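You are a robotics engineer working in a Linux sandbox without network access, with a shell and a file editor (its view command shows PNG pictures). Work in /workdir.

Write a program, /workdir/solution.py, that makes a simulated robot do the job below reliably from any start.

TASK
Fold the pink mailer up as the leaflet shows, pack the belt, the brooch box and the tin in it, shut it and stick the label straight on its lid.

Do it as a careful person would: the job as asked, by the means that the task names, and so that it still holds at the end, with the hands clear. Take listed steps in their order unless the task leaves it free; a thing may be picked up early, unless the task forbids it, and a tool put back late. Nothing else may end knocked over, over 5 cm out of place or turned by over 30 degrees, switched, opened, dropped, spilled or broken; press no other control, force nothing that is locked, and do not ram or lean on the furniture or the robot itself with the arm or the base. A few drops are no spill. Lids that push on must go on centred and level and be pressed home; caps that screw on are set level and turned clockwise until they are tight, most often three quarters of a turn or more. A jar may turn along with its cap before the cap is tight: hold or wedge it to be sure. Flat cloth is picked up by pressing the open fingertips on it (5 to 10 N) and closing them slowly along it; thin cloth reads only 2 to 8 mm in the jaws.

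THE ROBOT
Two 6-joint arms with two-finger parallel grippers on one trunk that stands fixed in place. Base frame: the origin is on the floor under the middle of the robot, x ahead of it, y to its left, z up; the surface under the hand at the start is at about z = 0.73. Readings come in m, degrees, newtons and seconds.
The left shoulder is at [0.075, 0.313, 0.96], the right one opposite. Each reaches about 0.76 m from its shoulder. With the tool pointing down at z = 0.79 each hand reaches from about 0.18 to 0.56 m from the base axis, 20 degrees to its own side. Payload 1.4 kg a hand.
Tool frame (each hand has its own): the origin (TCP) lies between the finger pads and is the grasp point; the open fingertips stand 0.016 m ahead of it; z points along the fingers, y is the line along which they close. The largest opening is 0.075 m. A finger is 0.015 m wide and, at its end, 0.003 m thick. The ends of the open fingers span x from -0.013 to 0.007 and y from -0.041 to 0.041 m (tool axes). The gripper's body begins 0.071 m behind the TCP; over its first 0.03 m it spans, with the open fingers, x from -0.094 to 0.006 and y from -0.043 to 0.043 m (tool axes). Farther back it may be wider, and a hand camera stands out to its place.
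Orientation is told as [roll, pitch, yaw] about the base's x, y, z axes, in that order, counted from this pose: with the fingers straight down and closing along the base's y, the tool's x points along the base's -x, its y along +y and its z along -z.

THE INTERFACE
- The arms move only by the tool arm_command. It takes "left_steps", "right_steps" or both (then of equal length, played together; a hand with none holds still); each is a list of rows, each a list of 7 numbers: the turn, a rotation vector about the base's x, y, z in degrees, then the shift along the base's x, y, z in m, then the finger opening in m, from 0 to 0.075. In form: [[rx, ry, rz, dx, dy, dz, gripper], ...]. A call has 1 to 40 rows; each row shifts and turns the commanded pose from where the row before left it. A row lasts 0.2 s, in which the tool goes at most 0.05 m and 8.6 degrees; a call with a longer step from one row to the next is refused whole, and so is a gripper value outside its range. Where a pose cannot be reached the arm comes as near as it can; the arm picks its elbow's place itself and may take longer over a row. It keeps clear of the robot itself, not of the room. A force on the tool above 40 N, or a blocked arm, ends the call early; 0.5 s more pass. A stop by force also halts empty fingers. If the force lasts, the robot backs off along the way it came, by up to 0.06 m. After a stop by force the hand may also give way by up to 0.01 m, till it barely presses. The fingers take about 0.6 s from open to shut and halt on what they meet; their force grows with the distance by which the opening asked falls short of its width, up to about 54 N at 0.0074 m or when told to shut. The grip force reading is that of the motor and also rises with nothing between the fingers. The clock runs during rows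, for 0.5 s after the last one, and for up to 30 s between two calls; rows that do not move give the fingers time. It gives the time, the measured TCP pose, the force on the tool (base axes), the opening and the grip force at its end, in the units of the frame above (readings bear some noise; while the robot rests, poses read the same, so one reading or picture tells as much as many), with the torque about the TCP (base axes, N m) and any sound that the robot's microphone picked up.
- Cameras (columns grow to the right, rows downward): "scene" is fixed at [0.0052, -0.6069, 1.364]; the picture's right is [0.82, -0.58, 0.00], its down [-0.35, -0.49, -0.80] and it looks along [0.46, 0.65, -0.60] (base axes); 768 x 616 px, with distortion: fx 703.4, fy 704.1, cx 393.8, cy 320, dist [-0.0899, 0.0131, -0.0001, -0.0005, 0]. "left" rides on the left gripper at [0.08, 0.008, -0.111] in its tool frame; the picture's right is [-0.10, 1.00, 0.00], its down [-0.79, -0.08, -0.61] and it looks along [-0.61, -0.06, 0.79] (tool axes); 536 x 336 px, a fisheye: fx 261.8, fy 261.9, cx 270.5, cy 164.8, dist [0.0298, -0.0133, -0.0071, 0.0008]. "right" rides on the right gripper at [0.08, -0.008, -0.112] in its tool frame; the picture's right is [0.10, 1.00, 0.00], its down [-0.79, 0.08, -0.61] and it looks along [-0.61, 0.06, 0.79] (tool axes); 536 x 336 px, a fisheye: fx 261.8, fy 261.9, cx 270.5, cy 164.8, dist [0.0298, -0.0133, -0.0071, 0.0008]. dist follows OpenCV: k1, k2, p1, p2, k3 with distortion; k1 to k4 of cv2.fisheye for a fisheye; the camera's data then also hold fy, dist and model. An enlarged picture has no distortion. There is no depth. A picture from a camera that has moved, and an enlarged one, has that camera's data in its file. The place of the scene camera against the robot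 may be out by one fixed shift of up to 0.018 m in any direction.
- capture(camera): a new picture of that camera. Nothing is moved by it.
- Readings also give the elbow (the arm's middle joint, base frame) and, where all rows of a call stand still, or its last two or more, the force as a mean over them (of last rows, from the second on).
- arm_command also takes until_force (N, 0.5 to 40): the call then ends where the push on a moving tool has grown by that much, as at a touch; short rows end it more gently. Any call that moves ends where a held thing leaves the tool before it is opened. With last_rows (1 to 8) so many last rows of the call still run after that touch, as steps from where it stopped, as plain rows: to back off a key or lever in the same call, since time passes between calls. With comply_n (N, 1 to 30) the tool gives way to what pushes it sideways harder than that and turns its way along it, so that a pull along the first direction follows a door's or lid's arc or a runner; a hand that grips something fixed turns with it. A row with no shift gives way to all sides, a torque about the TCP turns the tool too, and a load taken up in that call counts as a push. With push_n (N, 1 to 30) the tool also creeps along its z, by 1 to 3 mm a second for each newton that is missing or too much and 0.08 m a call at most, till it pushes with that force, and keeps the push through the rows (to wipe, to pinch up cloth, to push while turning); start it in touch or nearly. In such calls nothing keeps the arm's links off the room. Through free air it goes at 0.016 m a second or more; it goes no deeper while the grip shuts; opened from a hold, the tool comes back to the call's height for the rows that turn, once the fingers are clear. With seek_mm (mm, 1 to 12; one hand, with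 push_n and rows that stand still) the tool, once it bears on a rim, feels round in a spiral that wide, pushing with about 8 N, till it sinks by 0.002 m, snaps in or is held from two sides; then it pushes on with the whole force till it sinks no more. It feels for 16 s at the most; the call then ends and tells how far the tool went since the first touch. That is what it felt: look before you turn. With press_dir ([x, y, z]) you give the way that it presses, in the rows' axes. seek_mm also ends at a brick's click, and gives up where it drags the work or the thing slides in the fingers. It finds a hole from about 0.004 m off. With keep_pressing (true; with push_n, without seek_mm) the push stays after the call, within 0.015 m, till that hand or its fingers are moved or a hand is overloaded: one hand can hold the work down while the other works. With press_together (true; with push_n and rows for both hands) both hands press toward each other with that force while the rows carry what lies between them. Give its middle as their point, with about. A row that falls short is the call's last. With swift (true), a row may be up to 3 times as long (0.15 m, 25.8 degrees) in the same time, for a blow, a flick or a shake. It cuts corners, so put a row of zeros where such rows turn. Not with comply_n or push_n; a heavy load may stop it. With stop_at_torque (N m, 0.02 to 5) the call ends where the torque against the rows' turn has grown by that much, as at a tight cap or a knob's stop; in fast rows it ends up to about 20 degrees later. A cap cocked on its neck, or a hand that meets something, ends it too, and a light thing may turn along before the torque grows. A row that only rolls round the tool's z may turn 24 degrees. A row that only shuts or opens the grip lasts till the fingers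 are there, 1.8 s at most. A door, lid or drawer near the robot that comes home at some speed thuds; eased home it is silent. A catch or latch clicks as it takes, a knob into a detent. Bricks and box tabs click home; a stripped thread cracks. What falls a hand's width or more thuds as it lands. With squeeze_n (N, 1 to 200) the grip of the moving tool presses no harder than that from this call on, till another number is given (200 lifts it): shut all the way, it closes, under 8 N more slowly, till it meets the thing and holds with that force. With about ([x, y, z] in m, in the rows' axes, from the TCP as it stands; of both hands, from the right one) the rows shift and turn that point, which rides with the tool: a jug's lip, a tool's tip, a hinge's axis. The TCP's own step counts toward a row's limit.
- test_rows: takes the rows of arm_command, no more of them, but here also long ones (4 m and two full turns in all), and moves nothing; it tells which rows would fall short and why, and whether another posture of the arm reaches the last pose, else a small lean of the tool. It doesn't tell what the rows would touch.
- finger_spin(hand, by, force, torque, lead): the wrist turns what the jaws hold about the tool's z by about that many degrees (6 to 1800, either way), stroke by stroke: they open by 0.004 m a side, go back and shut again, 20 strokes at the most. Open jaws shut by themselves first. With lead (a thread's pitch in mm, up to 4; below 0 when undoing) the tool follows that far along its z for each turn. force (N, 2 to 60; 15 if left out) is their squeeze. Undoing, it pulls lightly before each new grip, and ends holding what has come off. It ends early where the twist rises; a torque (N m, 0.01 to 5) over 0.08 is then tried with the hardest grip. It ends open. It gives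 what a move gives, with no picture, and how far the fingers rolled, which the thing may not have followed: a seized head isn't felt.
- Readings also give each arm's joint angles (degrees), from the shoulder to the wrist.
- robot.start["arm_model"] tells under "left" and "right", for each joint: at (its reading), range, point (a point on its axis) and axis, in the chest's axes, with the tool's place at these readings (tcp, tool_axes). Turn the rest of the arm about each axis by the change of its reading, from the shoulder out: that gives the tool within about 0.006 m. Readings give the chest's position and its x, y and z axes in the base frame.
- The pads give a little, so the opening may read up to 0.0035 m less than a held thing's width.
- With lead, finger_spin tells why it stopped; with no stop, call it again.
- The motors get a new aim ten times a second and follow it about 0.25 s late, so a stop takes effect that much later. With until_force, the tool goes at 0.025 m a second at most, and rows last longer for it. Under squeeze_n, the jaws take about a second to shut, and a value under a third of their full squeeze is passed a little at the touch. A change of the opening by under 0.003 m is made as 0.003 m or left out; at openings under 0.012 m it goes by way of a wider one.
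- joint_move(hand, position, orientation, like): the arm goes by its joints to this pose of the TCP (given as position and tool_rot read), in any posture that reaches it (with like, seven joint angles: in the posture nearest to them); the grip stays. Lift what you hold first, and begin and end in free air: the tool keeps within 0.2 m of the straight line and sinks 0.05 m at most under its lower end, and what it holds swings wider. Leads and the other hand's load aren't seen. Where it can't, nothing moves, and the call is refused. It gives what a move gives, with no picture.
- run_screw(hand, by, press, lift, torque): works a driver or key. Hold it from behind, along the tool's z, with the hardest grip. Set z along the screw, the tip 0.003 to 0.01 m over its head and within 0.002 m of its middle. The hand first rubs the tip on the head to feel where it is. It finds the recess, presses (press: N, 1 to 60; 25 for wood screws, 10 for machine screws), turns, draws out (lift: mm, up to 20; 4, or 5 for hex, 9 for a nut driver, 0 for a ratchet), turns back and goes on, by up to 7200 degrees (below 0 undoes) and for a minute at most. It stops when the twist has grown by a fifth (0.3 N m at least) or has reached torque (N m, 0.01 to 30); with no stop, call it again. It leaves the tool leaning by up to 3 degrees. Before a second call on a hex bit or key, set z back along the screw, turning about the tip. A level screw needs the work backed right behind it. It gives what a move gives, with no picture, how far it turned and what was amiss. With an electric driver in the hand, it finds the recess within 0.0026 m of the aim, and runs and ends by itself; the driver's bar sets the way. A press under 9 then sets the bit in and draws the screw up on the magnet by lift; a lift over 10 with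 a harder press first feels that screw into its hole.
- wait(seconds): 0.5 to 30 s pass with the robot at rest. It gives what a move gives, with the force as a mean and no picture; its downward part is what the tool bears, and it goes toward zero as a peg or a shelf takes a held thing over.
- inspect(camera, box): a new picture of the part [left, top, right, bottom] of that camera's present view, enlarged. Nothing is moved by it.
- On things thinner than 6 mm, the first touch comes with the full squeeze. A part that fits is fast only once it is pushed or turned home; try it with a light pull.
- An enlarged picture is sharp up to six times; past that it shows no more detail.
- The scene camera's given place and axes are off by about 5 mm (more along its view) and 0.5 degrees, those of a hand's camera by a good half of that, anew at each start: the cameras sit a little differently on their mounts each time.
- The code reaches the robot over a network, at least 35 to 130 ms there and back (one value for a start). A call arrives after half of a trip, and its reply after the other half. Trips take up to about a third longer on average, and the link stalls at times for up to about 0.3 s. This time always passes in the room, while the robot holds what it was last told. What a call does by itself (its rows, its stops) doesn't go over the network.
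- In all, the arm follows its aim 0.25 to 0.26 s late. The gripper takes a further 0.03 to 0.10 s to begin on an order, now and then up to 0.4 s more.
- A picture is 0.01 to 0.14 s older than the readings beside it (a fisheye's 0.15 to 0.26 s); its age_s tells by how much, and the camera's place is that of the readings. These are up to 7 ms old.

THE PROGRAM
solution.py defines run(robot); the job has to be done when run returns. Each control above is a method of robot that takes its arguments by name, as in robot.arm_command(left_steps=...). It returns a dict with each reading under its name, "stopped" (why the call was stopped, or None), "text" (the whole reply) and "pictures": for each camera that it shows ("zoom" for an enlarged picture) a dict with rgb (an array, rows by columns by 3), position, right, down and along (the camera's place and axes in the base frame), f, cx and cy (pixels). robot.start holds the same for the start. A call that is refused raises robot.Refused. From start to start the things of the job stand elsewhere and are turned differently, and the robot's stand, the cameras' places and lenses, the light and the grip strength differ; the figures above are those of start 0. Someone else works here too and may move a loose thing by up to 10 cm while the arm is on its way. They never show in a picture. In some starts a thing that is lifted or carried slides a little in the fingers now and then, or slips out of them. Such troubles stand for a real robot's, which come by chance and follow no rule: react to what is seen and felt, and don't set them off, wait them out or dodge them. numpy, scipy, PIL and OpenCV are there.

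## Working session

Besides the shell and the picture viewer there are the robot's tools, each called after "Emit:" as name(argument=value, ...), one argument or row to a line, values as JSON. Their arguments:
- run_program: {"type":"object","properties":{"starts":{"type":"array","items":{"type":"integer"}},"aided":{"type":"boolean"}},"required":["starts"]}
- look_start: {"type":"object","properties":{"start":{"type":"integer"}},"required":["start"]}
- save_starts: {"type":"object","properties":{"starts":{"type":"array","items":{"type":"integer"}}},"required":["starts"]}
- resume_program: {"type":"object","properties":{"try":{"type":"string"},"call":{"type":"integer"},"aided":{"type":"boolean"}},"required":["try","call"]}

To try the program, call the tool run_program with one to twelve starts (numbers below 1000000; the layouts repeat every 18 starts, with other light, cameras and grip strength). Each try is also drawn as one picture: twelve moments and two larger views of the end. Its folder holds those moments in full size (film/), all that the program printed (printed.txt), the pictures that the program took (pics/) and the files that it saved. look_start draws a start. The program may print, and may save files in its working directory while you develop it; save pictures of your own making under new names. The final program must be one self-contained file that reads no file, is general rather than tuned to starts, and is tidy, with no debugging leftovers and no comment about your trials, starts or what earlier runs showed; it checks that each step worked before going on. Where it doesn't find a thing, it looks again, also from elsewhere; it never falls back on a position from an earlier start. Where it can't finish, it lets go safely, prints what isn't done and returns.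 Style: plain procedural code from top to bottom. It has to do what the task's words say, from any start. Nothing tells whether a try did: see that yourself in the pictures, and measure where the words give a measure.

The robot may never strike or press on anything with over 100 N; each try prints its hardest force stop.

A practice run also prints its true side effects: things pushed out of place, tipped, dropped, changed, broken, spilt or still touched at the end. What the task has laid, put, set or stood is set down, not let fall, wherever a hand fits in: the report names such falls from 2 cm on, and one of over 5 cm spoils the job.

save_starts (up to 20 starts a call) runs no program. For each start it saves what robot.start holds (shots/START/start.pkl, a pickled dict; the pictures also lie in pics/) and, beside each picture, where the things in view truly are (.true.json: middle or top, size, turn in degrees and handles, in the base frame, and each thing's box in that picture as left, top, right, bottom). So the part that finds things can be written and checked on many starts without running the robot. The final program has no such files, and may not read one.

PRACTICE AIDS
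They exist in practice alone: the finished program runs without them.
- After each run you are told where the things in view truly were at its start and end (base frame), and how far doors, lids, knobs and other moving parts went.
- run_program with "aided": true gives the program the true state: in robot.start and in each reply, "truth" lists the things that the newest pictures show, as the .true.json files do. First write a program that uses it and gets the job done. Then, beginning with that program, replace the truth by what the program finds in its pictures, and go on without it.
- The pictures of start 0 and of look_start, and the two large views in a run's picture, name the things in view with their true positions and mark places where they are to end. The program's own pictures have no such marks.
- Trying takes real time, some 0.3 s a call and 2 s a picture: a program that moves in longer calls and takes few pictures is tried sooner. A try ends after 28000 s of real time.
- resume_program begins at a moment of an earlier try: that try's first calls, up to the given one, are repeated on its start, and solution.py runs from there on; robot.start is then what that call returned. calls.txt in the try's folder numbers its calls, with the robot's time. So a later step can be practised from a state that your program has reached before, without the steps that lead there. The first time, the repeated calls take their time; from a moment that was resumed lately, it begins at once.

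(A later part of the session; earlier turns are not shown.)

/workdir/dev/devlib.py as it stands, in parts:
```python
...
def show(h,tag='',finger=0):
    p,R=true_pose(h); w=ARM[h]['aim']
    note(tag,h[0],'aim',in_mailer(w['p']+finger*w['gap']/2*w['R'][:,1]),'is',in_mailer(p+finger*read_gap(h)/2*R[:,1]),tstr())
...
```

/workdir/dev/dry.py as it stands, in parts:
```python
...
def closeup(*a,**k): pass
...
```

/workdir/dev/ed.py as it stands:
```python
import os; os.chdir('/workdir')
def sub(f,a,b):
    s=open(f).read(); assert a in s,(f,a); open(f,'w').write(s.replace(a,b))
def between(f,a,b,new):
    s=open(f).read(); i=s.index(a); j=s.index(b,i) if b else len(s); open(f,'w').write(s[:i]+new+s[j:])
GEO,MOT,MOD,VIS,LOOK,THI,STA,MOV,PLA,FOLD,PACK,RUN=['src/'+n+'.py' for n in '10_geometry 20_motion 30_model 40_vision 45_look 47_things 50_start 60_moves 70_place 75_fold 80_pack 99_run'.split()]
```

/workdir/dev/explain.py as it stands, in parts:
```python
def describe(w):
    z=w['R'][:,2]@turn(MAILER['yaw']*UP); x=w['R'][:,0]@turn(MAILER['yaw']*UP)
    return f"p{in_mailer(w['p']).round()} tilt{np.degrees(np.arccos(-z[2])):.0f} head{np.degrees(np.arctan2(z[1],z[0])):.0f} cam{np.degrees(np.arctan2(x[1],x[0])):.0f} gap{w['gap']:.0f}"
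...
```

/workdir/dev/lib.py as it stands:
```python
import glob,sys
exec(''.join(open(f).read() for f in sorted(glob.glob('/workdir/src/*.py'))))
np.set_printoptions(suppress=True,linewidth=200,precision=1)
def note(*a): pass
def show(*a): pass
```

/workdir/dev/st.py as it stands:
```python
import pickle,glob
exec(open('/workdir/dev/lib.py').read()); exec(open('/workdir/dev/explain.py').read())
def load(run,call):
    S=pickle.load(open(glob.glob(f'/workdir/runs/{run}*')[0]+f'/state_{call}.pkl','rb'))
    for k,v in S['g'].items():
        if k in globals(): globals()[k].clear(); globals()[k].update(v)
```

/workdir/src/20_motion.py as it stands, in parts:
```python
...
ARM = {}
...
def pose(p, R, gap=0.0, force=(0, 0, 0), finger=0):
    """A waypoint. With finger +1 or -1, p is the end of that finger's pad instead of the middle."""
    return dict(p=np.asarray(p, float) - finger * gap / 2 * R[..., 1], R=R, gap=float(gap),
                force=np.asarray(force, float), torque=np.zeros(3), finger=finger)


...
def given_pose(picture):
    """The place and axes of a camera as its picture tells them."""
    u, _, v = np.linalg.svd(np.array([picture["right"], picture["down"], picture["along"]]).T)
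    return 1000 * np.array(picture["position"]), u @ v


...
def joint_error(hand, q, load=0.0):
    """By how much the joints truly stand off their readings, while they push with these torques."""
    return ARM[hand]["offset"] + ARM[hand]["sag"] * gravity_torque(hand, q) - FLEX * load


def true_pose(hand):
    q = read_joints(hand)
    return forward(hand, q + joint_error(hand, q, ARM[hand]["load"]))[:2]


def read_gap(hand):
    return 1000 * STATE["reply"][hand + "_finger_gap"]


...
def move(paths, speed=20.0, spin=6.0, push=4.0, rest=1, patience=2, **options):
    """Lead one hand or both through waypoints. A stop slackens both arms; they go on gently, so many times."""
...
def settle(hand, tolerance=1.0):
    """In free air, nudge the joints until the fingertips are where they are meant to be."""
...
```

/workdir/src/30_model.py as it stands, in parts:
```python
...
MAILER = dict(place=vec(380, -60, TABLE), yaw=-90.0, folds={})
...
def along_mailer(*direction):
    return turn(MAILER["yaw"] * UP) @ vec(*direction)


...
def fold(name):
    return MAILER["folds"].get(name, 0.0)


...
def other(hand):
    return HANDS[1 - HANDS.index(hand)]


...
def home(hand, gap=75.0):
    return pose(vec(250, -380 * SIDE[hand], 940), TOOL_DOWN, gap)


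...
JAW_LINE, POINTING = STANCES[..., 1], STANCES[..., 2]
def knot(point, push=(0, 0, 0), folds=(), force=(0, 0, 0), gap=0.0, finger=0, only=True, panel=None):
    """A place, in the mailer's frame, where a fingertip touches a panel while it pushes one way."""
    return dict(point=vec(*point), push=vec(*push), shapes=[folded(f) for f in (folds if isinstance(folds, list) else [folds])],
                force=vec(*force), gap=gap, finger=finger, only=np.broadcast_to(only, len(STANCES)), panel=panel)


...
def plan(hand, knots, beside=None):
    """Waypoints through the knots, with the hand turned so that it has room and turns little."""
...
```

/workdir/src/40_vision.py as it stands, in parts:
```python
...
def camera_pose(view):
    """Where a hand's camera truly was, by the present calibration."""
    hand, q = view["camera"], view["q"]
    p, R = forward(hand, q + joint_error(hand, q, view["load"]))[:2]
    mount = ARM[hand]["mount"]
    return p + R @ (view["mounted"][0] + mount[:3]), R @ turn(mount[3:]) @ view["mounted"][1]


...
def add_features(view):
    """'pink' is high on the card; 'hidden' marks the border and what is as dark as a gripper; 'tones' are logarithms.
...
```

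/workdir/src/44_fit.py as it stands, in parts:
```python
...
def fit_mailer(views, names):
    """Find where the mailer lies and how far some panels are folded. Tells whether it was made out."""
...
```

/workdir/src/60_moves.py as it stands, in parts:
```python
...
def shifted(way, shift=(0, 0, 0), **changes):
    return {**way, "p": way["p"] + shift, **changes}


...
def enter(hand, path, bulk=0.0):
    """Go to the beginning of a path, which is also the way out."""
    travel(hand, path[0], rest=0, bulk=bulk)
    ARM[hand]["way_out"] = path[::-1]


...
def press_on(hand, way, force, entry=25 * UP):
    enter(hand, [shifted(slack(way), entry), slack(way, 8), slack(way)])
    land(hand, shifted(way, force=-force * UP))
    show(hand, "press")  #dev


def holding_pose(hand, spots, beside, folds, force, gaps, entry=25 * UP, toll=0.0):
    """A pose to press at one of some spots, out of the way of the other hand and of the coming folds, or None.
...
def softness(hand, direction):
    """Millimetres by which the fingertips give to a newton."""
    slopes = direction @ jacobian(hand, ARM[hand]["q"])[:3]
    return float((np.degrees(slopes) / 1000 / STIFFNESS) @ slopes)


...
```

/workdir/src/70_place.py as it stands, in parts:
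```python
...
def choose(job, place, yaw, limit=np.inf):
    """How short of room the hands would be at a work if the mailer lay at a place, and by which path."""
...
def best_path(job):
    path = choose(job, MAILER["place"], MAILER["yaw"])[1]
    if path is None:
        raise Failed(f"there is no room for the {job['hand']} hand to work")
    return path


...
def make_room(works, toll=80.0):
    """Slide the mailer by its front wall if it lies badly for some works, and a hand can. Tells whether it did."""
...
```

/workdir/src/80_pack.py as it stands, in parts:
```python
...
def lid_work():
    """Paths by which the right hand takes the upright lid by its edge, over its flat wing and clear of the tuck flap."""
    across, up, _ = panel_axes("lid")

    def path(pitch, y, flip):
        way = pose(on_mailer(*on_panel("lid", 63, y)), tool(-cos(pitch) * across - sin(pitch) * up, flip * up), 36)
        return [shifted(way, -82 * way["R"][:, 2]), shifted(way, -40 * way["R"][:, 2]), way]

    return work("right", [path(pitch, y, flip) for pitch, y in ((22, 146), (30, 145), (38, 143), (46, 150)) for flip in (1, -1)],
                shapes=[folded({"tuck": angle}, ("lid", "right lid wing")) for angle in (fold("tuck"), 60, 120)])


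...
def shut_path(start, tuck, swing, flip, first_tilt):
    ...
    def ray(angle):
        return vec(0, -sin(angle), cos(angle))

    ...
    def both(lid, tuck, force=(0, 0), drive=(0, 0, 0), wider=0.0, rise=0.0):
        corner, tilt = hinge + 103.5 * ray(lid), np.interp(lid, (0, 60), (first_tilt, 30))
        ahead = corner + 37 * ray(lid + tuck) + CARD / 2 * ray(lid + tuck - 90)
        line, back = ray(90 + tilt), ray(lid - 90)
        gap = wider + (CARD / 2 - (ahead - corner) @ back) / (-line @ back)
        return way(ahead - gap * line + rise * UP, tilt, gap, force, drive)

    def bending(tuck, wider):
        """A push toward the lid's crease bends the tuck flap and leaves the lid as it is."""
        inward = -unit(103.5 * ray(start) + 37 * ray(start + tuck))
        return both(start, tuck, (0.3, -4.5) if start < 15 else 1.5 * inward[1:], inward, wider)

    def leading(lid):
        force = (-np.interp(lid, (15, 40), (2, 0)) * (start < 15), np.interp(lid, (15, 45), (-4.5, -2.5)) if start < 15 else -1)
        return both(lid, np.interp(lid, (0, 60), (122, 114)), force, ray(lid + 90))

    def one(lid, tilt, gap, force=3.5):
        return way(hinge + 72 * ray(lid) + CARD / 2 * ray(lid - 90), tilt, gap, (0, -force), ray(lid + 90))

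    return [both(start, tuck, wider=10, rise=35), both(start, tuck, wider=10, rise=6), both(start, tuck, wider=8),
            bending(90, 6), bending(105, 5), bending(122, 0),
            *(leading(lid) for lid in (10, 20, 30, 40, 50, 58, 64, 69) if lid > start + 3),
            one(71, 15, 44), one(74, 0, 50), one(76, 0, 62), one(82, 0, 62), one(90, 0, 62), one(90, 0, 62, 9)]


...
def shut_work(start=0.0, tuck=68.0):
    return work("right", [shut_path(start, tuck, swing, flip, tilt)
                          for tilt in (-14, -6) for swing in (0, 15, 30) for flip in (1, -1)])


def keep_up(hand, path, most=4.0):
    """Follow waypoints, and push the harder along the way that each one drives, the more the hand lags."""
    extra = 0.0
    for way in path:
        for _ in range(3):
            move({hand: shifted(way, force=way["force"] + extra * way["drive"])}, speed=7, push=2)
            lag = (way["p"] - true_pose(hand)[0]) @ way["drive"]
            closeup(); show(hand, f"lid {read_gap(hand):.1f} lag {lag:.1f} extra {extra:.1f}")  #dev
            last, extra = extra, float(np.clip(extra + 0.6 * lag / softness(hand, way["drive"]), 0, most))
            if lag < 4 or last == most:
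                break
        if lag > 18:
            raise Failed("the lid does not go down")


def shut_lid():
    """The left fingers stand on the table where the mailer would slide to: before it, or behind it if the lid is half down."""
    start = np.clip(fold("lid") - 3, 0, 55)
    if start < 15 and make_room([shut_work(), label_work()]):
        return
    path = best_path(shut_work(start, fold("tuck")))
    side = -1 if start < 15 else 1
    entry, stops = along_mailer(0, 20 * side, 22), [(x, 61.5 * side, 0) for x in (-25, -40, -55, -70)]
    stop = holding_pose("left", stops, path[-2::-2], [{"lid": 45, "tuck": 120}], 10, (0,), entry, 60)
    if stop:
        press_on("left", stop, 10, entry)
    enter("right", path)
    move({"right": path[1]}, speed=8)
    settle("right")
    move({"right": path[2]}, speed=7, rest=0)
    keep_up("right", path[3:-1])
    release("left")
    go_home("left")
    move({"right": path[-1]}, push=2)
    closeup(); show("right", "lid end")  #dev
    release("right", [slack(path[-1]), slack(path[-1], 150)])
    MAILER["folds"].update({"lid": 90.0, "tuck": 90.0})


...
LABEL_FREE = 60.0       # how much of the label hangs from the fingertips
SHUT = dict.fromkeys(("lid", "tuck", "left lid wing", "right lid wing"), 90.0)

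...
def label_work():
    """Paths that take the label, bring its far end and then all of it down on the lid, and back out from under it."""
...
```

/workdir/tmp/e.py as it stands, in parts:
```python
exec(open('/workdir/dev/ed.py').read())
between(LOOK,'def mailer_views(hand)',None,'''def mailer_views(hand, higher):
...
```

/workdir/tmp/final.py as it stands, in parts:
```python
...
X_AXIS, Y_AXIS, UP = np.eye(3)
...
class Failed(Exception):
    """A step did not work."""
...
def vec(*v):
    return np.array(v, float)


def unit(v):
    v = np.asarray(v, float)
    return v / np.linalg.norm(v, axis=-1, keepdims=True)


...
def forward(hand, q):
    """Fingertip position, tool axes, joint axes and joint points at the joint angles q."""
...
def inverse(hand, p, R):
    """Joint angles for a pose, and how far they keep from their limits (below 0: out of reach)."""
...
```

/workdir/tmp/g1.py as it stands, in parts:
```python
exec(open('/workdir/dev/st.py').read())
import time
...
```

```bash
cd /workdir && cat build.sh devwrap.py | head -150; cat src/45_look.py
```

```text
#!/bin/bash
# build.sh [run call ...]   (STOP=n: stop before step n; EXP="files" are appended)
cd /workdir; R=""
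while [ -n "$1" ]; do R="$R('$(ls -d /workdir/runs/$1*|head -1)',$2),"; shift 2; done
(cat src/*.py dev/devlib.py $EXP; echo; echo "RESUME=[$R]; STOP=${STOP-99}"; cat devwrap.py) > solution.py

def run(robot):
    import traceback
    out=open('replies.pkl','wb')
    class W:
        Refused=getattr(robot,'Refused',Exception); n=0
        start=dict(robot.start)
        def __getattr__(s,k):
            def f(**kw):
                W.n+=1
                r=getattr(robot,k)(**kw); absorb(r)
                pickle.dump((W.n,k,kw,{a:b for a,b in r.items() if a!='pictures' or W.n<0}),out); out.flush()
                return r
            return f
    globals()['WRAP']=W; w=W(); first=0
    if RESUME:
        C=[(pickle.load(open(f'{d}/state_{n}.pkl','rb')),n) for d,n in RESUME]
        S,W.n=min(C,key=lambda c:abs(c[0]['g']['STATE']['reply']['time']-robot.start['time'])+100*sum(np.abs(vec(*c[0]['g']['STATE']['reply'][h+'_position'])-robot.start[h+'_position']).sum() for h in HANDS)); W.start=S['start']
        for k,v in S['g'].items(): globals()[k].clear(); globals()[k].update(v)
        STATE['robot']=w; first=S['i']
    else: start_arms(w); absorb(W.start)
    pickle.dump((W.n,'start',{},W.start),out)
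    def save(i):
        g={k:dict(globals()[k]) for k in('ARM','MAILER','ROOM','STATE','T0','TRUTH','THINGS')}; g['STATE'].pop('robot')
        pickle.dump(dict(i=i,g=g,start=W.start),open(f'state_{W.n}.pkl','wb'))
    globals()['SAVE']=lambda:(save(W.i),note('saved'))
    plain=look
    def saving_look(*names):
        plain(*names)
        if not any(ARM[h]['way_out'] for h in HANDS): save(W.i); note('saved')
    globals()['look']=saving_look
    for i,step in enumerate(STEPS+[None]):
        if i<first: continue
        W.i=i; save(i)
        note('=====',i,getattr(step,'__name__',''),f"t={STATE['reply']['time']:.0f} real={time.time()-T_START:.0f}")
        if step is None or i>=STOP: break
        try: step()
        except Exception as e:
            note('EXC',''.join(traceback.format_exc().splitlines(True)[-8:])); print('FAILED',step.__name__,repr(e)); return


# ---------------------------------------------------------------- looking at the mailer as it is folded

def view_poses(hand, eye, target):
    """Poses, rolled every way, in which the hand's camera sees a target just over its fingers."""
    place, camera_axes = ARM[hand]["camera"]
    ahead = unit(target - eye)
    aimed = axes(ahead, cross(ahead, Y_AXIS + 0.01)) @ turn(vec(-13, 0, 0)) @ camera_axes.T
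    R = np.array([turn(roll * ahead) @ aimed for roll in range(0, 360, 15)])
    return pose(eye - R @ place, R, 75)


def view_from(hand, eyes, target):
    """A picture from the first of some places that the hand's camera can take, or None."""
    for eye in eyes:
        ways = view_poses(hand, eye, target)
        q, margin = inverse(hand, ways["p"], ways["R"])
        apart = hand_gaps(arm_balls(hand, ways), arm_balls(other(hand), ARM[other(hand)]["aim"])).min(-1)
        fit = np.flatnonzero((margin > 10) & (clearance(hand, ways) > 35) & (apart > 65))
        if len(fit):
            best = fit[np.abs(q[fit] - ARM[hand]["q"]).sum(1).argmin()]
            if attempt(travel, hand, pose(ways["p"][best], ways["R"][best], 75), 2):
                return take(hand)
    note("no view", hand, in_mailer(eyes[0]))  #dev
    return None


def mailer_views(hand, higher):
    s = SIDE[hand]
    views = []
    for x, y, z in ((190, -90, 270), (270, 50, 230), (70, -30, 380)):
        eyes = [on_mailer(s * (x + dx), y + dy, z + dz + higher) for dx, dy, dz in
                ((0, 0, 0), (0, 0, 35), (30, 25, 35), (30, -30, 35), (60, 0, 70), (0, 50, 70), (90, -40, 70))]
        views.append(view_from(hand, eyes, on_mailer(0, 15, 55)))
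    go_home(hand)
    return [view for view in views if view]


def look(*names):
    """With the hands that are free, find where the mailer lies and how far these panels are folded."""
    for higher in (0, 60, 120):
        views = [view for hand in HANDS if not ARM[hand]["way_out"] for view in mailer_views(hand, higher)]
        if views and fit_mailer(views, names):
            return
    raise Failed("the mailer cannot be made out")
```

```bash
cd /workdir && for d in runs/09*_start* runs/08*_start*; do [ -f $d/log.txt ] || continue; l=$(awk '/do_lid/{f=1} /do_label/{f=0} f' $d/log.txt | grep LOOK | grep -oE " l:[-0-9]+" | tr '\n' ' '); [ -n "$l" ] && echo -n "$(basename $d):$l; "; done; echo; cat src/70_place.py
```

```text
090_start49: l:89 ; 091_start52: l:9  l:11  l:10  l:11  l:11  l:13  l:13  l:14  l:14  l:14  l:14  l:14  l:14  l:13 ; 092_start65: l:90 ; 092_start67: l:91 ; 092_start68: l:91 ; 092_start70: l:91 ; 092_start74: l:91 ; 095_start66: l:90 ; 095_start69: l:101 ; 095_start72: l:90 ; 095_start75: l:90 ; 095_start76: l:84  l:88 ; 095_start77: l:90 ; 095_start78: l:91 ; 095_start79: l:99 ; 095_start80: l:91 ; 095_start81: l:89 ; 083_start40: l:44  l:54  l:55  l:55 ; 083_start41: l:66  l:91 ; 083_start42: l:91 ; 083_start43: l:91 ; 083_start44: l:1  l:88 ; 083_start47: l:42  l:53  l:55  l:55 ; 083_start48: l:90 ; 083_start50: l:89 ; 083_start56: l:91 ; 083_start57: l:88 ; 084_start40: l:88 ; 085_start40: l:67  l:88 ; 086_start40: l:16  l:15  l:15  l:16 ; 089_start51: l:90 ; 089_start52: l:10  l:11  l:11  l:11 ; 089_start53: l:106 ; 089_start54: l:91 ; 089_start55: l:90 ; 089_start58: l:91 ; 089_start59: l:90 ; 089_start60: l:91 ; 089_start61: l:87 ; 089_start62: l:-1  l:-3  l:94 ; 089_start63: l:89 ; 


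# ---------------------------------------------------------------- bringing the mailer to where the hands have room

BEST_PLACE, BEST_YAW = vec(360, -15), -90.0
BASE_CORNERS = [(-70, -56, 0), (70, -56, 0)]


def outline_points():
    return np.vstack([PANELS[name]["cuts"][::3, :2] @ R[:, :2].T + t for name, (R, t) in folded().items()])


def can_slide(outline, place, yaw):
    """Whether the mailer can go straight to a place without brushing anything, or getting a flap under the label's free end."""
    outline = np.vstack([outline, outline + 72 * UP])
    places = [(MAILER["place"] + t * (place - MAILER["place"]), MAILER["yaw"] + t * (yaw - MAILER["yaw"]))
              for t in np.linspace(0, 1, 9)]
    points = np.array([p + outline @ turn(a * UP).T for p, a in places])
    rooms = (box_gaps(points, [box]).min(1) for box in ROOM.values())
    return all(room.min() > min(room[0] - 2, 10) and room[-1] > min(room[0] - 1, 14) for room in rooms)


def work(hand, paths, holds=(), shapes=(), tolls=0.0):
    """A hand, the paths that it may choose from, and the poses in which the other hand could hold the mailer meanwhile.

    Paths that come close to the card in one of some shapes cost a toll.
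    """
    paths = list(paths)
    ways = stacked([stacked(path if len(path) < 5 else path[:3] + path[4::3] + path[-1:]) for path in paths])
    tolls = tolls + np.zeros(len(paths))
    for frames in shapes:
        tolls += (np.maximum(CARD_ROOM - card_gaps(arm_balls(hand, ways), frames), 0) ** 2).sum(2).max(1)
    order = np.argsort(tolls, kind="stable")
    return dict(hand=hand, paths=[paths[i] for i in order], ways=some(ways, order),
                holds=holds and stacked(holds), tolls=tolls[order])


def presses(hand, spot, force):
    return [pose(on_mailer(*(*spot, CARD)[:3]), slanted(tilt, 90 + SIDE[hand] * heading, roll), 0, -force * UP)
            for tilt in (12, 34) for heading in (30, 80, 130, 180) for roll in (-60, 0, 60, 180)]


def some(ways, which):
    return {key: value[which] for key, value in ways.items()}


def choose(job, place, yaw, limit=np.inf):
    """How short of room the hands would be at a work if the mailer lay at a place, and by which path."""
    hand, ways, best = job["hand"], carried(job["ways"], place, yaw), (limit, None)
    reached = np.flatnonzero(inverse(hand, ways["p"], ways["R"])[1].min(1) > 3)
    for first in range(0, len(reached), 12):
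        batch = reached[first:first + 12]
        for cost, i in zip(crowding(hand, some(ways, batch), [], []).max(1) + job["tolls"][batch], batch):
            if job["holds"] and cost < best[0] - 10:
                beside = [some(ways, (i, k)) for k in (1, -3, -1)]
                cost += crowding(other(hand), carried(job["holds"], place, yaw), [], beside).min()
            if cost < best[0] - 10:
                best = (cost, job["paths"][i])
            if best[0] < 15 + job["tolls"][i]:
                return best
    return best


def best_path(job):
    path = choose(job, MAILER["place"], MAILER["yaw"])[1]
    if path is None:
        raise Failed(f"there is no room for the {job['hand']} hand to work")
    return path


def find_place(options, supported=BASE_CORNERS, toll=0.0):
    """(place, yaw, number of the option) with the most room for one of some lists of works. A move costs a toll.

    If no such place can be reached in one move, it is the best place on the way.
    """
    outline, here = in_mailer(outline_points()), vec(*MAILER["place"][:2], MAILER["yaw"])
    spots = np.stack(np.meshgrid(np.arange(270, 481, 8), np.arange(-210, 151, 15), np.arange(-130, -49, 8)), -1).reshape(-1, 3)
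    spots = np.vstack([here, spots])
    costs = (((spots - (*BEST_PLACE, BEST_YAW)) / (10, 25, 4)) ** 2).sum(1) + 0.05 * np.linalg.norm(spots - here, axis=1)
    costs[1:] += toll + 200 * STATE["drags"]
    least, best = 1500.0 + 200 * STATE["drags"], None
    for i in np.argsort(costs):
        if costs[i] >= least:
            break
        place, yaw = vec(*spots[i, :2], MAILER["place"][2]), float(spots[i, 2])
        on_table = (place + supported @ turn(yaw * UP).T)[:, 0].min() > STATE["table edge"] + 6 * (i > 0)
        if on_table and can_slide(outline, place, yaw):
            if best is None and np.abs(spots[i] - here).max() > 15:
                best = (place, yaw, 0)
            for number, works in enumerate(options):
                cost = costs[i] + 30 * number
                for job in works:
                    cost += choose(job, place, yaw, least - cost + 1)[0] if cost < least else 0
                if cost < least:
                    least, best = cost, (place, yaw, number)
    if best is None:
        raise Failed("there is no place where the hands have room")
    note("place", least, *best)  #dev
    return best


def is_here(place, yaw):
    return np.linalg.norm(place - MAILER["place"]) < 1 and abs(yaw - MAILER["yaw"]) < 1


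def slide(hand, place, yaw):
    """Move the mailer by a wall that the hand has pinched."""
    way = slack(ARM[hand]["aim"])
    goal = carried(way, place, yaw)
    move({hand: [way, slack(way, 2), slack(goal, 2), goal]}, speed=10, spin=3)
    ARM[hand]["way_out"] = [carried(w, place, yaw) for w in ARM[hand]["way_out"]]
    MAILER.update(place=place, yaw=yaw)


def front_pinches(hand, place, yaw, angle=90.0):
    """Paths onto the front wall from the hand's own side, each with its pose at the place where the mailer is to go."""
    s, lean = SIDE[hand], turn((angle - 90) * along_mailer(-1, 0, 0))
    for tilt in (38, 30, 22, 46):
        for x in (38, 30):
            way = pose(on_mailer(s * x, -54 - 34.5 * cos(angle), 36 * sin(angle)), lean @ slanted(tilt, 90 + 90 * s), 32)
            yield [shifted(way, 45 * UP), way, carried(shifted(way, force=-10 * UP), place, yaw)]


def front_holds(hands=HANDS):
    return [work(hand, front_pinches(hand, MAILER["place"], MAILER["yaw"], 80)) for hand in hands]


def hands_for_front():
    """The hands that have room to take the front wall where it now is."""
    return [job["hand"] for job in front_holds(HANDS[::-1]) if choose(job, MAILER["place"], MAILER["yaw"], 900)[1]]


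def front_grip(hands, place, yaw):
    """(hand, path) to pinch the front wall by and take it to a place. The path is None if no hand has room."""
    lid = [{name: frame for name, frame in folded().items() if "lid" in name or name == "tuck"}]

    def paths(hand):
        return (path for path in front_pinches(hand, place, yaw, fold("front wall"))
                if crowding(hand, stacked(path[:2]), lid, []).max() < 500)

    plans = {hand: least_crowded(hand, paths(hand), [], []) for hand in hands}
    hand = min(plans, key=lambda hand: plans[hand][0])
    return hand, plans[hand][1]


def hold_front(hands, place, yaw):
    """Pinch the front wall with the hand that has most room, set it upright and slide the mailer to a place."""
    hand, path = front_grip(hands, place, yaw)
    if path is None:
        raise Failed("there is no room to take hold of the front wall")
    go_home(other(hand))
    pinch(hand, path[:2])
    set_front_upright(hand)
    slide(hand, place, yaw)
    return hand


def make_room(works, toll=80.0):
    """Slide the mailer by its front wall if it lies badly for some works, and a hand can. Tells whether it did."""
    place, yaw, _ = find_place([works + front_holds([hand]) for hand in hands_for_front()] or [works], toll=toll)
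    if is_here(place, yaw) or front_grip(HANDS, place, yaw)[1] is None:
        return False
    hold_front(HANDS, place, yaw)
    return True


def set_front_upright(hand, angle=90.0):
    upright = swung(ARM[hand]["aim"], on_mailer(0, -54, CARD / 2), along_mailer(fold("front wall") - angle, 0, 0))
    move({hand: upright}, spin=3, rest=0)
    MAILER["folds"]["front wall"] = 90.0


def drag(place, yaw, spreads=(170, 135, 195, 105), height=CARD):
    """Press the shut fingers of both hands on the card, far apart, and move the mailer."""
    force = 6.0
    choices = {hand: [way for x in spreads for way in presses(hand, (SIDE[hand] * x, 0, height), force)] for hand in HANDS}

    def stroke(way):
        goal = carried(way, place, yaw)
        rub = force * (0.5 * unit(goal["p"] - way["p"] + 1e-6) - UP)
        return [way, dict(way, force=rub), dict(goal, force=rub)]

    def costs(hand, beside):
        ways = stroke(stacked(choices[hand]))
        return np.linspace(0, 30, len(choices[hand])) + sum(
            crowding(hand, way, [folded()] * (i == 0), [stroke(theirs)[i] for theirs in beside]) for i, way in enumerate(ways))

    alone = costs("left", [])
    lefts = np.argsort(alone)[:12]
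    pairs = np.array([alone[i] + costs("right", [choices["left"][i]]) for i in lefts])
    note("room both", pairs.min())  #dev
    if np.isinf(pairs.min()):
        raise Failed("there is no room to move the mailer")
    i, k = np.unravel_index(pairs.argmin(), pairs.shape)
    paths = {"left": stroke(choices["left"][lefts[i]]), "right": stroke(choices["right"][k])}
    STATE["drags"] += 1
    for hand, path in paths.items():
        press_on(hand, path[0], force)
    move(paths, speed=6, spin=2, push=2)
    closeup(); show("left", "dragged"); show("right", "dragged")  #dev
    ends = {hand: slack(dict(path[-1], p=vec(*true_pose(hand)[0][:2], path[-1]["p"][2]))) for hand, path in paths.items()}
    move({hand: [dict(end, force=-force * UP), end, slack(end, 25)] for hand, end in ends.items()}, push=2, speed=8, rest=0)
    for hand in HANDS:
        ARM[hand]["way_out"] = []
    MAILER.update(place=place, yaw=yaw)
```

```bash
cd /workdir && grep -n -A32 "^def take" src/40_vision.py; grep -n -B1 -A48 "^def fit_mailer" src/44_fit.py; cat runs/103_start1016/pics/1525_left.json | tr -d ' \n' | cut -c1-600; echo; for d in runs/102_start* runs/095_start* runs/092_start*; do [ -f $d/log.txt ] && echo -n "$(basename $d) $(awk '/8 do_left_flaps/{f=1} /9 do_right/{f=0} f' $d/log.txt | grep -E " tuck l aim|LOOK" | grep -oE " t=[0-9]+" | tr -d '\n'); "; done
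```

```text
13:def take(hand):
14-    """A hand's picture with its features. If it is washed out, an enlarged one is taken, which is exposed less."""
15-    view = dict(STATE["robot"].capture(camera=hand)["pictures"][hand], camera=hand)
16-    if (view["rgb"].min(2) > 250).mean() > 0.25:
17-        view = dict(STATE["robot"].inspect(camera=hand, box=[85, 0, 455, 200])["pictures"]["zoom"], camera=hand)
18-    (eye, camera_axes), (p, R) = given_pose(view), read_pose(hand)
19-    view.update(q=read_joints(hand), load=ARM[hand]["load"], gap=read_gap(hand), mounted=(R.T @ (eye - p), R.T @ camera_axes))
20-    view["eye"], view["axes"] = camera_pose(view)
21-    view["arms"] = {arm: pose(*true_pose(arm), read_gap(arm)) for arm in HANDS}
22-    add_features(view)
23-    return view
24-
25-
26-def arm_mask(view):
27-    """Where the arms, the gripper that carries the camera too, or the picture's border may hide something."""
28-    mask = np.ones(view["rgb"].shape[:2], np.uint8)
29-    mask[3:-3, 3:-3] = 0
30-    if view.get("model") == "fisheye":
31-        rows, columns = np.indices(mask.shape)
32-        mask[np.hypot(columns - view["cx"], rows - view["cy"]) > 1.03 * view["f"]] = 1
33-    spokes = np.array([np.eye(3), -np.eye(3)]).reshape(6, 3)
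34-    spokes = unit(np.vstack([spokes, spokes + np.roll(spokes, 1, 0), spokes + np.roll(spokes, 2, 0)]))
35-    for hand, way in view["arms"].items():
36-        own = hand == view["camera"]
37-        pixels = project(view, arm_balls(hand, way)[:, None] + (RADII + (2 if own else 7))[:, None, None] * spokes)
38-        parts = [np.flatnonzero((GRIPPER[:, 4] == finger) & (GRIPPER[:, 2] > -110)) for finger in (1, -1, 0)]
39-        for part in parts + ([] if own else [[i - 1, i] for i in range(parts[2][-1] + 1, len(RADII))]):
40-            corners = pixels[part].reshape(-1, 2)
41-            corners = corners[np.abs(corners - (view["cx"], view["cy"])).max(1) < 2 * view["f"]]
42-            if len(corners):
43-                cv2.fillConvexPoly(mask, cv2.convexHull(corners.astype(np.int32)), 1)
44-    return mask.astype(np.float32)
45-
180-
181:def fit_mailer(views, names):
182-    """Find where the mailer lies and how far some panels are folded. Tells whether it was made out."""
183-    names = [name for name in PANELS if name in names and name not in STATE["locked"] and "wall top" not in name]
184-    views = [{**view, "off table": off_table(view)} for view in views]
185-    fits = [fit_near(views, dict(MAILER), names, names)]
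186-    if fits[0][1] < 0.8:
187-        fits.append(fit_near(views, dict(MAILER), names, ()))
188-    if max(clearness for _, clearness in fits) < 0.68:
189-        fits += [fit_near(views, guess, names, names) for guess in fit_place(views, dict(MAILER), 11, 12, names, 5)]
190-    mailer, clearness = max(fits, key=lambda fit: fit[1])
191-    report(views, names, mailer, clearness)  #dev
192-    if clearness > 0.5:
193-        MAILER.update(mailer)
194-    return clearness > 0.5
{"position":[0.3201,0.1674,1.0077],"right":[0.6519,0.7052,-0.279],"down":[0.595,-0.2474,0.7647],"along":[0.4702,-0.6645,-0.5809],"f":261.8,"cx":270.5,"cy":164.8,"fy":261.9,"dist":[0.0298,-0.0133,-0.0071,0.0008],"model":"fisheye","age_s":0.226}

102_start82  t=1 t=123 t=69; 102_start83  t=121 t=68 t=68; 102_start84  t=1 t=120 t=68; 102_start85  t=1 t=121 t=68; 102_start86  t=1 t=119 t=67 t=67; 102_start87  t=119 t=67; 102_start88  t=1 t=128 t=72; 102_start89 ; 102_start90  t=1 t=124 t=70; 102_start91  t=1 t=122 t=68; 102_start92  t=122 t=68; 102_start93  t=1 t=122 t=69; 095_start64 ; 095_start66  t=126 t=71; 095_start69  t=119 t=66 t=66; 095_start71 ; 095_start72  t=1 t=123 t=69; 095_start75  t=1 t=122 t=68; 095_start76  t=119 t=66; 095_start77  t=123 t=69; 095_start78  t=1 t=125 t=70; 095_start79  t=1 t=127 t=71; 095_start80  t=1 t=120 t=67; 095_start81  t=1 t=130 t=73; 092_start64 ; 092_start65  t=1 t=119 t=67; 092_start66  t=28 t=29 t=29 t=14 t=26 t=26 t=14 t=27 t=27 t=29 t=28; 092_start67  t=1 t=122 t=68; 092_start68  t=1 t=7 t=18 t=18 t=11 t=20 t=20 t=121 t=68; 092_start69 ; 092_start70  t=120 t=67; 092_start71 ; 092_start72 ; 092_start73 ; 092_start74  t=1 t=119 t=66; 092_start75  t=1 t=22 t=26 t=26 t=33 t=26 t=26 t=26 t=26 t=26 t=28 t=26 t=26 t=26 t=26; 
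```

```bash
cd /workdir && cat > tmp/f1.py <<'EOF'
exec(open('/workdir/dev/st.py').read())
import json
load('104_start1016',1551)
def report(*a): pass
def mk(name):
    hand=name.split('_')[1]; d='/workdir/runs/103_start1016/pics/'+name
    view=dict(json.load(open(d+'.json')),camera=hand,rgb=cv2.imread(d+'.png')[...,::-1].copy())
    eye,ax=given_pose(view); place,cax=ARM[hand]['camera']
    R=ax@cax.T; p=eye-R@place; q=inverse(hand,p,R)[0]
    view.update(q=q,load=0.0,gap=75,mounted=(place,cax)); view['eye'],view['axes']=camera_pose(view)
    view['arms']={hand:pose(*forward(hand,q+joint_error(hand,q))[:2],75),other(hand):home(other(hand))}
    add_features(view); return view
sets=[(1422,1425,1428,1433,1436,1439),(1525,1528,1531,1536,1539,1542),(1632,1635,1638,1643,1646,1650),(1714,1717,1720,1725,1728,1731),(1795,1798,1801,1806,1809,1812)]
for i,s in enumerate(sets):
    vs=[mk(f"{n}_{'left' if k<3 else 'right'}") for k,n in enumerate(s)]
    if i>=2: MAILER['folds'].update(lid=50.,tuck=60.)
    ok=fit_mailer(vs,['lid','tuck','left lid wing','right lid wing'])
    print(s[0],ok,MAILER['place'],round(MAILER['yaw'],1),{k:round(fold(k)) for k in('lid','tuck','left lid wing','right lid wing')},flush=True)
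EOF
time python3 tmp/f1.py
```

```text
1422 True [410.  -31.1 730.6] -90.2 {'lid': -1, 'tuck': 70, 'left lid wing': 92, 'right lid wing': 0}
1525 True [411.4 -30.6 730.6] -90.6 {'lid': -1, 'tuck': 70, 'left lid wing': 92, 'right lid wing': 91}
1632 True [421.4 -31.8 730.6] -96.4 {'lid': 56, 'tuck': 54, 'left lid wing': 109, 'right lid wing': 117}
1714 True [435.8 -48.4 730.6] -83.8 {'lid': 56, 'tuck': 53, 'left lid wing': 114, 'right lid wing': 115}
1795 True [441.6 -50.1 730.6] -79.7 {'lid': 56, 'tuck': 53, 'left lid wing': 105, 'right lid wing': 109}
real	0m17.297s
user	0m20.200s
sys	0m0.272s
```

```bash
cd /workdir && python3 - <<'EOF'
exec(open('/workdir/dev/ed.py').read())
between(PACK,'    def bending(tuck, wider):','    def leading(lid):','''    def bending(tuck, wider):
        """A push toward the lid's crease bends the tuck flap. A lid that is half down is lifted a little with it."""
        lid = start * np.interp(tuck, (70, 110), (1, 0.85))
        inward = -unit(103.5 * ray(lid) + 37 * ray(lid + tuck))
        return both(lid, tuck, (0.3, -4.5) if start < 15 else tuck / 55 * inward[1:], inward, wider)

''')
sub(PACK,'''            bending(90, 6), bending(105, 5), bending(122, 0),
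            *(leading(lid) for lid in (10, 20, 30, 40, 50, 58, 64, 69) if lid > start + 3),''','''            *([bending(75, 7)] if tuck < 63 else []), bending(90, 6), bending(105, 5), bending(122, 0),
            *(leading(lid) for lid in (10, 20, 30, 40, 50, 58, 64, 69) if lid > 0.85 * start + 3),''')
between(PACK,'def keep_up(hand, path, most=4.0):','    enter("right", path)\n    move({"right": path[1]}, speed=8)','''def keep_up(path, prop=None, most=4.0):
    """The right hand follows waypoints, and pushes the harder the more it lags. The left one, as a prop, pushes back."""
    extra, backward = 0.0, along_mailer(0, 1, 0)
    for way in path:
        for _ in range(3):
            force = way["force"] + extra * way["drive"]
            brace = {"left": shifted(prop, force=-1.2 * max(force @ backward, 0) * backward)} if prop else {}
            move({"right": shifted(way, force=force), **brace}, speed=7, push=2)
            lag = (way["p"] - true_pose("right")[0]) @ way["drive"]
            closeup(); show("right", f"lid {read_gap('right'):.1f} lag {lag:.1f} extra {extra:.1f}")  #dev
            if prop: show("left", "lid prop")  #dev
            last, extra = extra, float(np.clip(extra + 0.6 * lag / softness("right", way["drive"]), 0, most))
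            if lag < 4 or last == most:
                break
        if lag > 18:
            raise Failed("the lid does not go down")


def stop_front_wall(beside):
    """The left fingers stand on the table before the mailer, if they have room, so that it cannot slide forward."""
    entry, spots = along_mailer(0, -20, 22), [(x, -61.5, 0) for x in (-25, -40, -55, -70)]
    stop = holding_pose("left", spots, beside, [{"lid": 45, "tuck": 120}], 10, (0,), entry, 60)
    if stop:
        press_on("left", stop, 10, entry)


def prop_back_wall(beside):
    """The left fingertips touch the top of the back wall, so that the mailer can neither slide nor tip backward."""
    knots = [knot((-8, 55.5 + away, 51 + away), -Y_AXIS, only=POINTING[:, 1] < -0.15) for away in (25, 8, 0)]
    path = plan("left", knots, beside)
    enter("left", path)
    move({"left": path[1]}, speed=8)
    settle("left")
    move({"left": path[2]}, speed=3)
    return path[2]


def shut_lid():
    """A lid that is half down with its tuck flap outside is pushed backward, and an upright one forward."""
    start, prop = np.clip(fold("lid") - 3, 0, 55), None
    if start < 15 and make_room([shut_work(), label_work()]):
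        return
    path = best_path(shut_work(start, fold("tuck")))
    if start < 15:
        stop_front_wall(path[-2::-2])
    elif fold("tuck") < 90:
        prop = prop_back_wall(path[-2::-2])
''')
sub(PACK,'keep_up("right", path[3:-1])','keep_up(path[3:-1], prop)')
EOF
sed -n '/^def shut_lid/,/^# ---/p' src/80_pack.py
cat > tmp/p1.py <<'EOF'
exec(open('/workdir/dev/st.py').read())
load('104_start1016',1551)
import time
for place,yaw in (((421,-32),-96.4),((365,0),-75),((360,-15),-90),((441,-50),-80),((350,10),-100),((400,-25),-88)):
    MAILER.update(place=vec(*place,730.6),yaw=yaw); MAILER['folds'].update(lid=55.,tuck=54.)
    t=time.time()
    try:
        c,path=choose(shut_work(52,54.),MAILER['place'],yaw); print(place,yaw,'right',c,describe(path[2]),describe(path[-1]))
        knots=[knot((-8, 55.5 + away, 51 + away), -Y_AXIS, only=POINTING[:, 1] < -0.15) for away in (25, 8, 0)]
        p=plan('left',knots,path[-2::-2]); print(time.time()-t)
    except Exception as e: print(place,yaw,repr(e))
EOF
python3 tmp/p1.py
```

```text
def shut_lid():
    """A lid that is half down with its tuck flap outside is pushed backward, and an upright one forward."""
    start, prop = np.clip(fold("lid") - 3, 0, 55), None
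    if start < 15 and make_room([shut_work(), label_work()]):
        return
    path = best_path(shut_work(start, fold("tuck")))
    if start < 15:
        stop_front_wall(path[-2::-2])
    elif fold("tuck") < 90:
        prop = prop_back_wall(path[-2::-2])
    enter("right", path)
    move({"right": path[1]}, speed=8)
    settle("right")
    move({"right": path[2]}, speed=7, rest=0)
    keep_up(path[3:-1], prop)
    release("left")
    go_home("left")
    move({"right": path[-1]}, push=2)
    closeup(); show("right", "lid end")  #dev
    release("right", [slack(path[-1]), slack(path[-1], 150)])
    MAILER["folds"].update({"lid": 90.0, "tuck": 90.0})


# ---------------------------------------------------------------- the label
(421, -32) -96.4 right 0.0 p[  0. -44. 126.] tilt24 head90 cam0 gap43 p[ -0. -49.  64.] tilt0 head-90 cam0 gap62
    0 p[-8. 84. 76.] tilt56 head-15 cam11 gap0 ik5 room68 +hands16 cardshort1@[-43.  14. -70.]
    2 p[-8. 60. 51.] tilt56 head-15 cam-41 gap0 ik5 room67 +hands11 cardshort10@[-19.  14. -70.]
0.22977662086486816
(365, 0) -75 right 0.0 p[  0. -44. 126.] tilt24 head90 cam-0 gap43 p[  0. -49.  64.] tilt0 head-90 cam-0 gap62
    0 p[-8. 84. 76.] tilt45 head-45 cam-24 gap0 ik17 room72 +hands51 cardshort-31@[-52.  10. -55.]
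    2 p[-8. 59. 51.] tilt45 head-45 cam-24 gap0 ik28 room71 +hands38 cardshort-3@[ 4.  2. -3.]
1.434558629989624
(360, -15) -90 right 0.0 p[  0. -44. 126.] tilt24 head90 cam0 gap43 p[ -0. -49.  64.] tilt0 head-90 cam0 gap62
    0 p[-8. 86. 76.] tilt66 head-15 cam-111 gap0 ik22 room69 +hands28 cardshort-26@[  -9.    0. -102.]
    2 p[-8. 61. 51.] tilt66 head-15 cam-111 gap0 ik22 room69 +hands20 cardshort1@[ -8.  14. -70.]
0.6442313194274902
(441, -50) -80 right 0.0 p[ -0. -44. 126.] tilt24 head90 cam-0 gap43 p[ -0. -49.  64.] tilt0 head-90 cam-0 gap62
    0 p[-8. 86. 76.] tilt66 head-15 cam-118 gap0 ik25 room68 +hands43 cardshort-25@[  -9.    0. -102.]
    2 p[-8. 61. 51.] tilt66 head-15 cam-118 gap0 ik26 room67 +hands33 cardshort-1@[  -9.    0. -102.]
0.41541266441345215
(350, 10) -100 right 0.0 p[  0. -44. 126.] tilt24 head90 cam0 gap43 p[  0. -49.  64.] tilt0 head-90 cam0 gap62
   no stance at [-8.  55.5 51. ] of 1152
       p[-8. 58. 51.] tilt12 head-90 cam180 gap0 ik-0 room55 +hands-80 cardshort-1@[ -5.  -2. -10.]
       p[-8. 59. 51.] tilt34 head-105 cam25 gap0 ik-31 room56 +hands-83 cardshort-2@[-13.   2. -10.]
       p[-8. 59. 51.] tilt45 head-105 cam-126 gap0 ik-130 room56 +hands-69 cardshort-3@[ 4. -2. -3.]
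       p[-8. 60. 51.] tilt56 head-135 cam106 gap0 ik-105 room55 +hands-77 cardshort2@[-13.   2. -10.]
       p[-8. 60. 51.] tilt66 head-150 cam-60 gap0 ik-158 room54 +hands-79 cardshort35@[  84.    0. -135.]
       p[-8. 60. 51.] tilt66 head-15 cam132 gap0 ik3 room71 +hands-7 cardshort10@[  84.    0. -135.]
(350, 10) -100 Failed('there is no room for the left hand to work')
(400, -25) -88 right 0.0 p[  0. -44. 126.] tilt24 head90 cam0 gap43 p[  0. -49.  64.] tilt0 head-90 cam0 gap62
    0 p[-8. 86. 76.] tilt66 head-15 cam-111 gap0 ik21 room68 +hands25 cardshort-26@[  -9.    0. -102.]
    2 p[-8. 61. 51.] tilt66 head-15 cam-111 gap0 ik23 room68 +hands18 cardshort1@[ -8.  14. -70.]
0.4299650192260742
```

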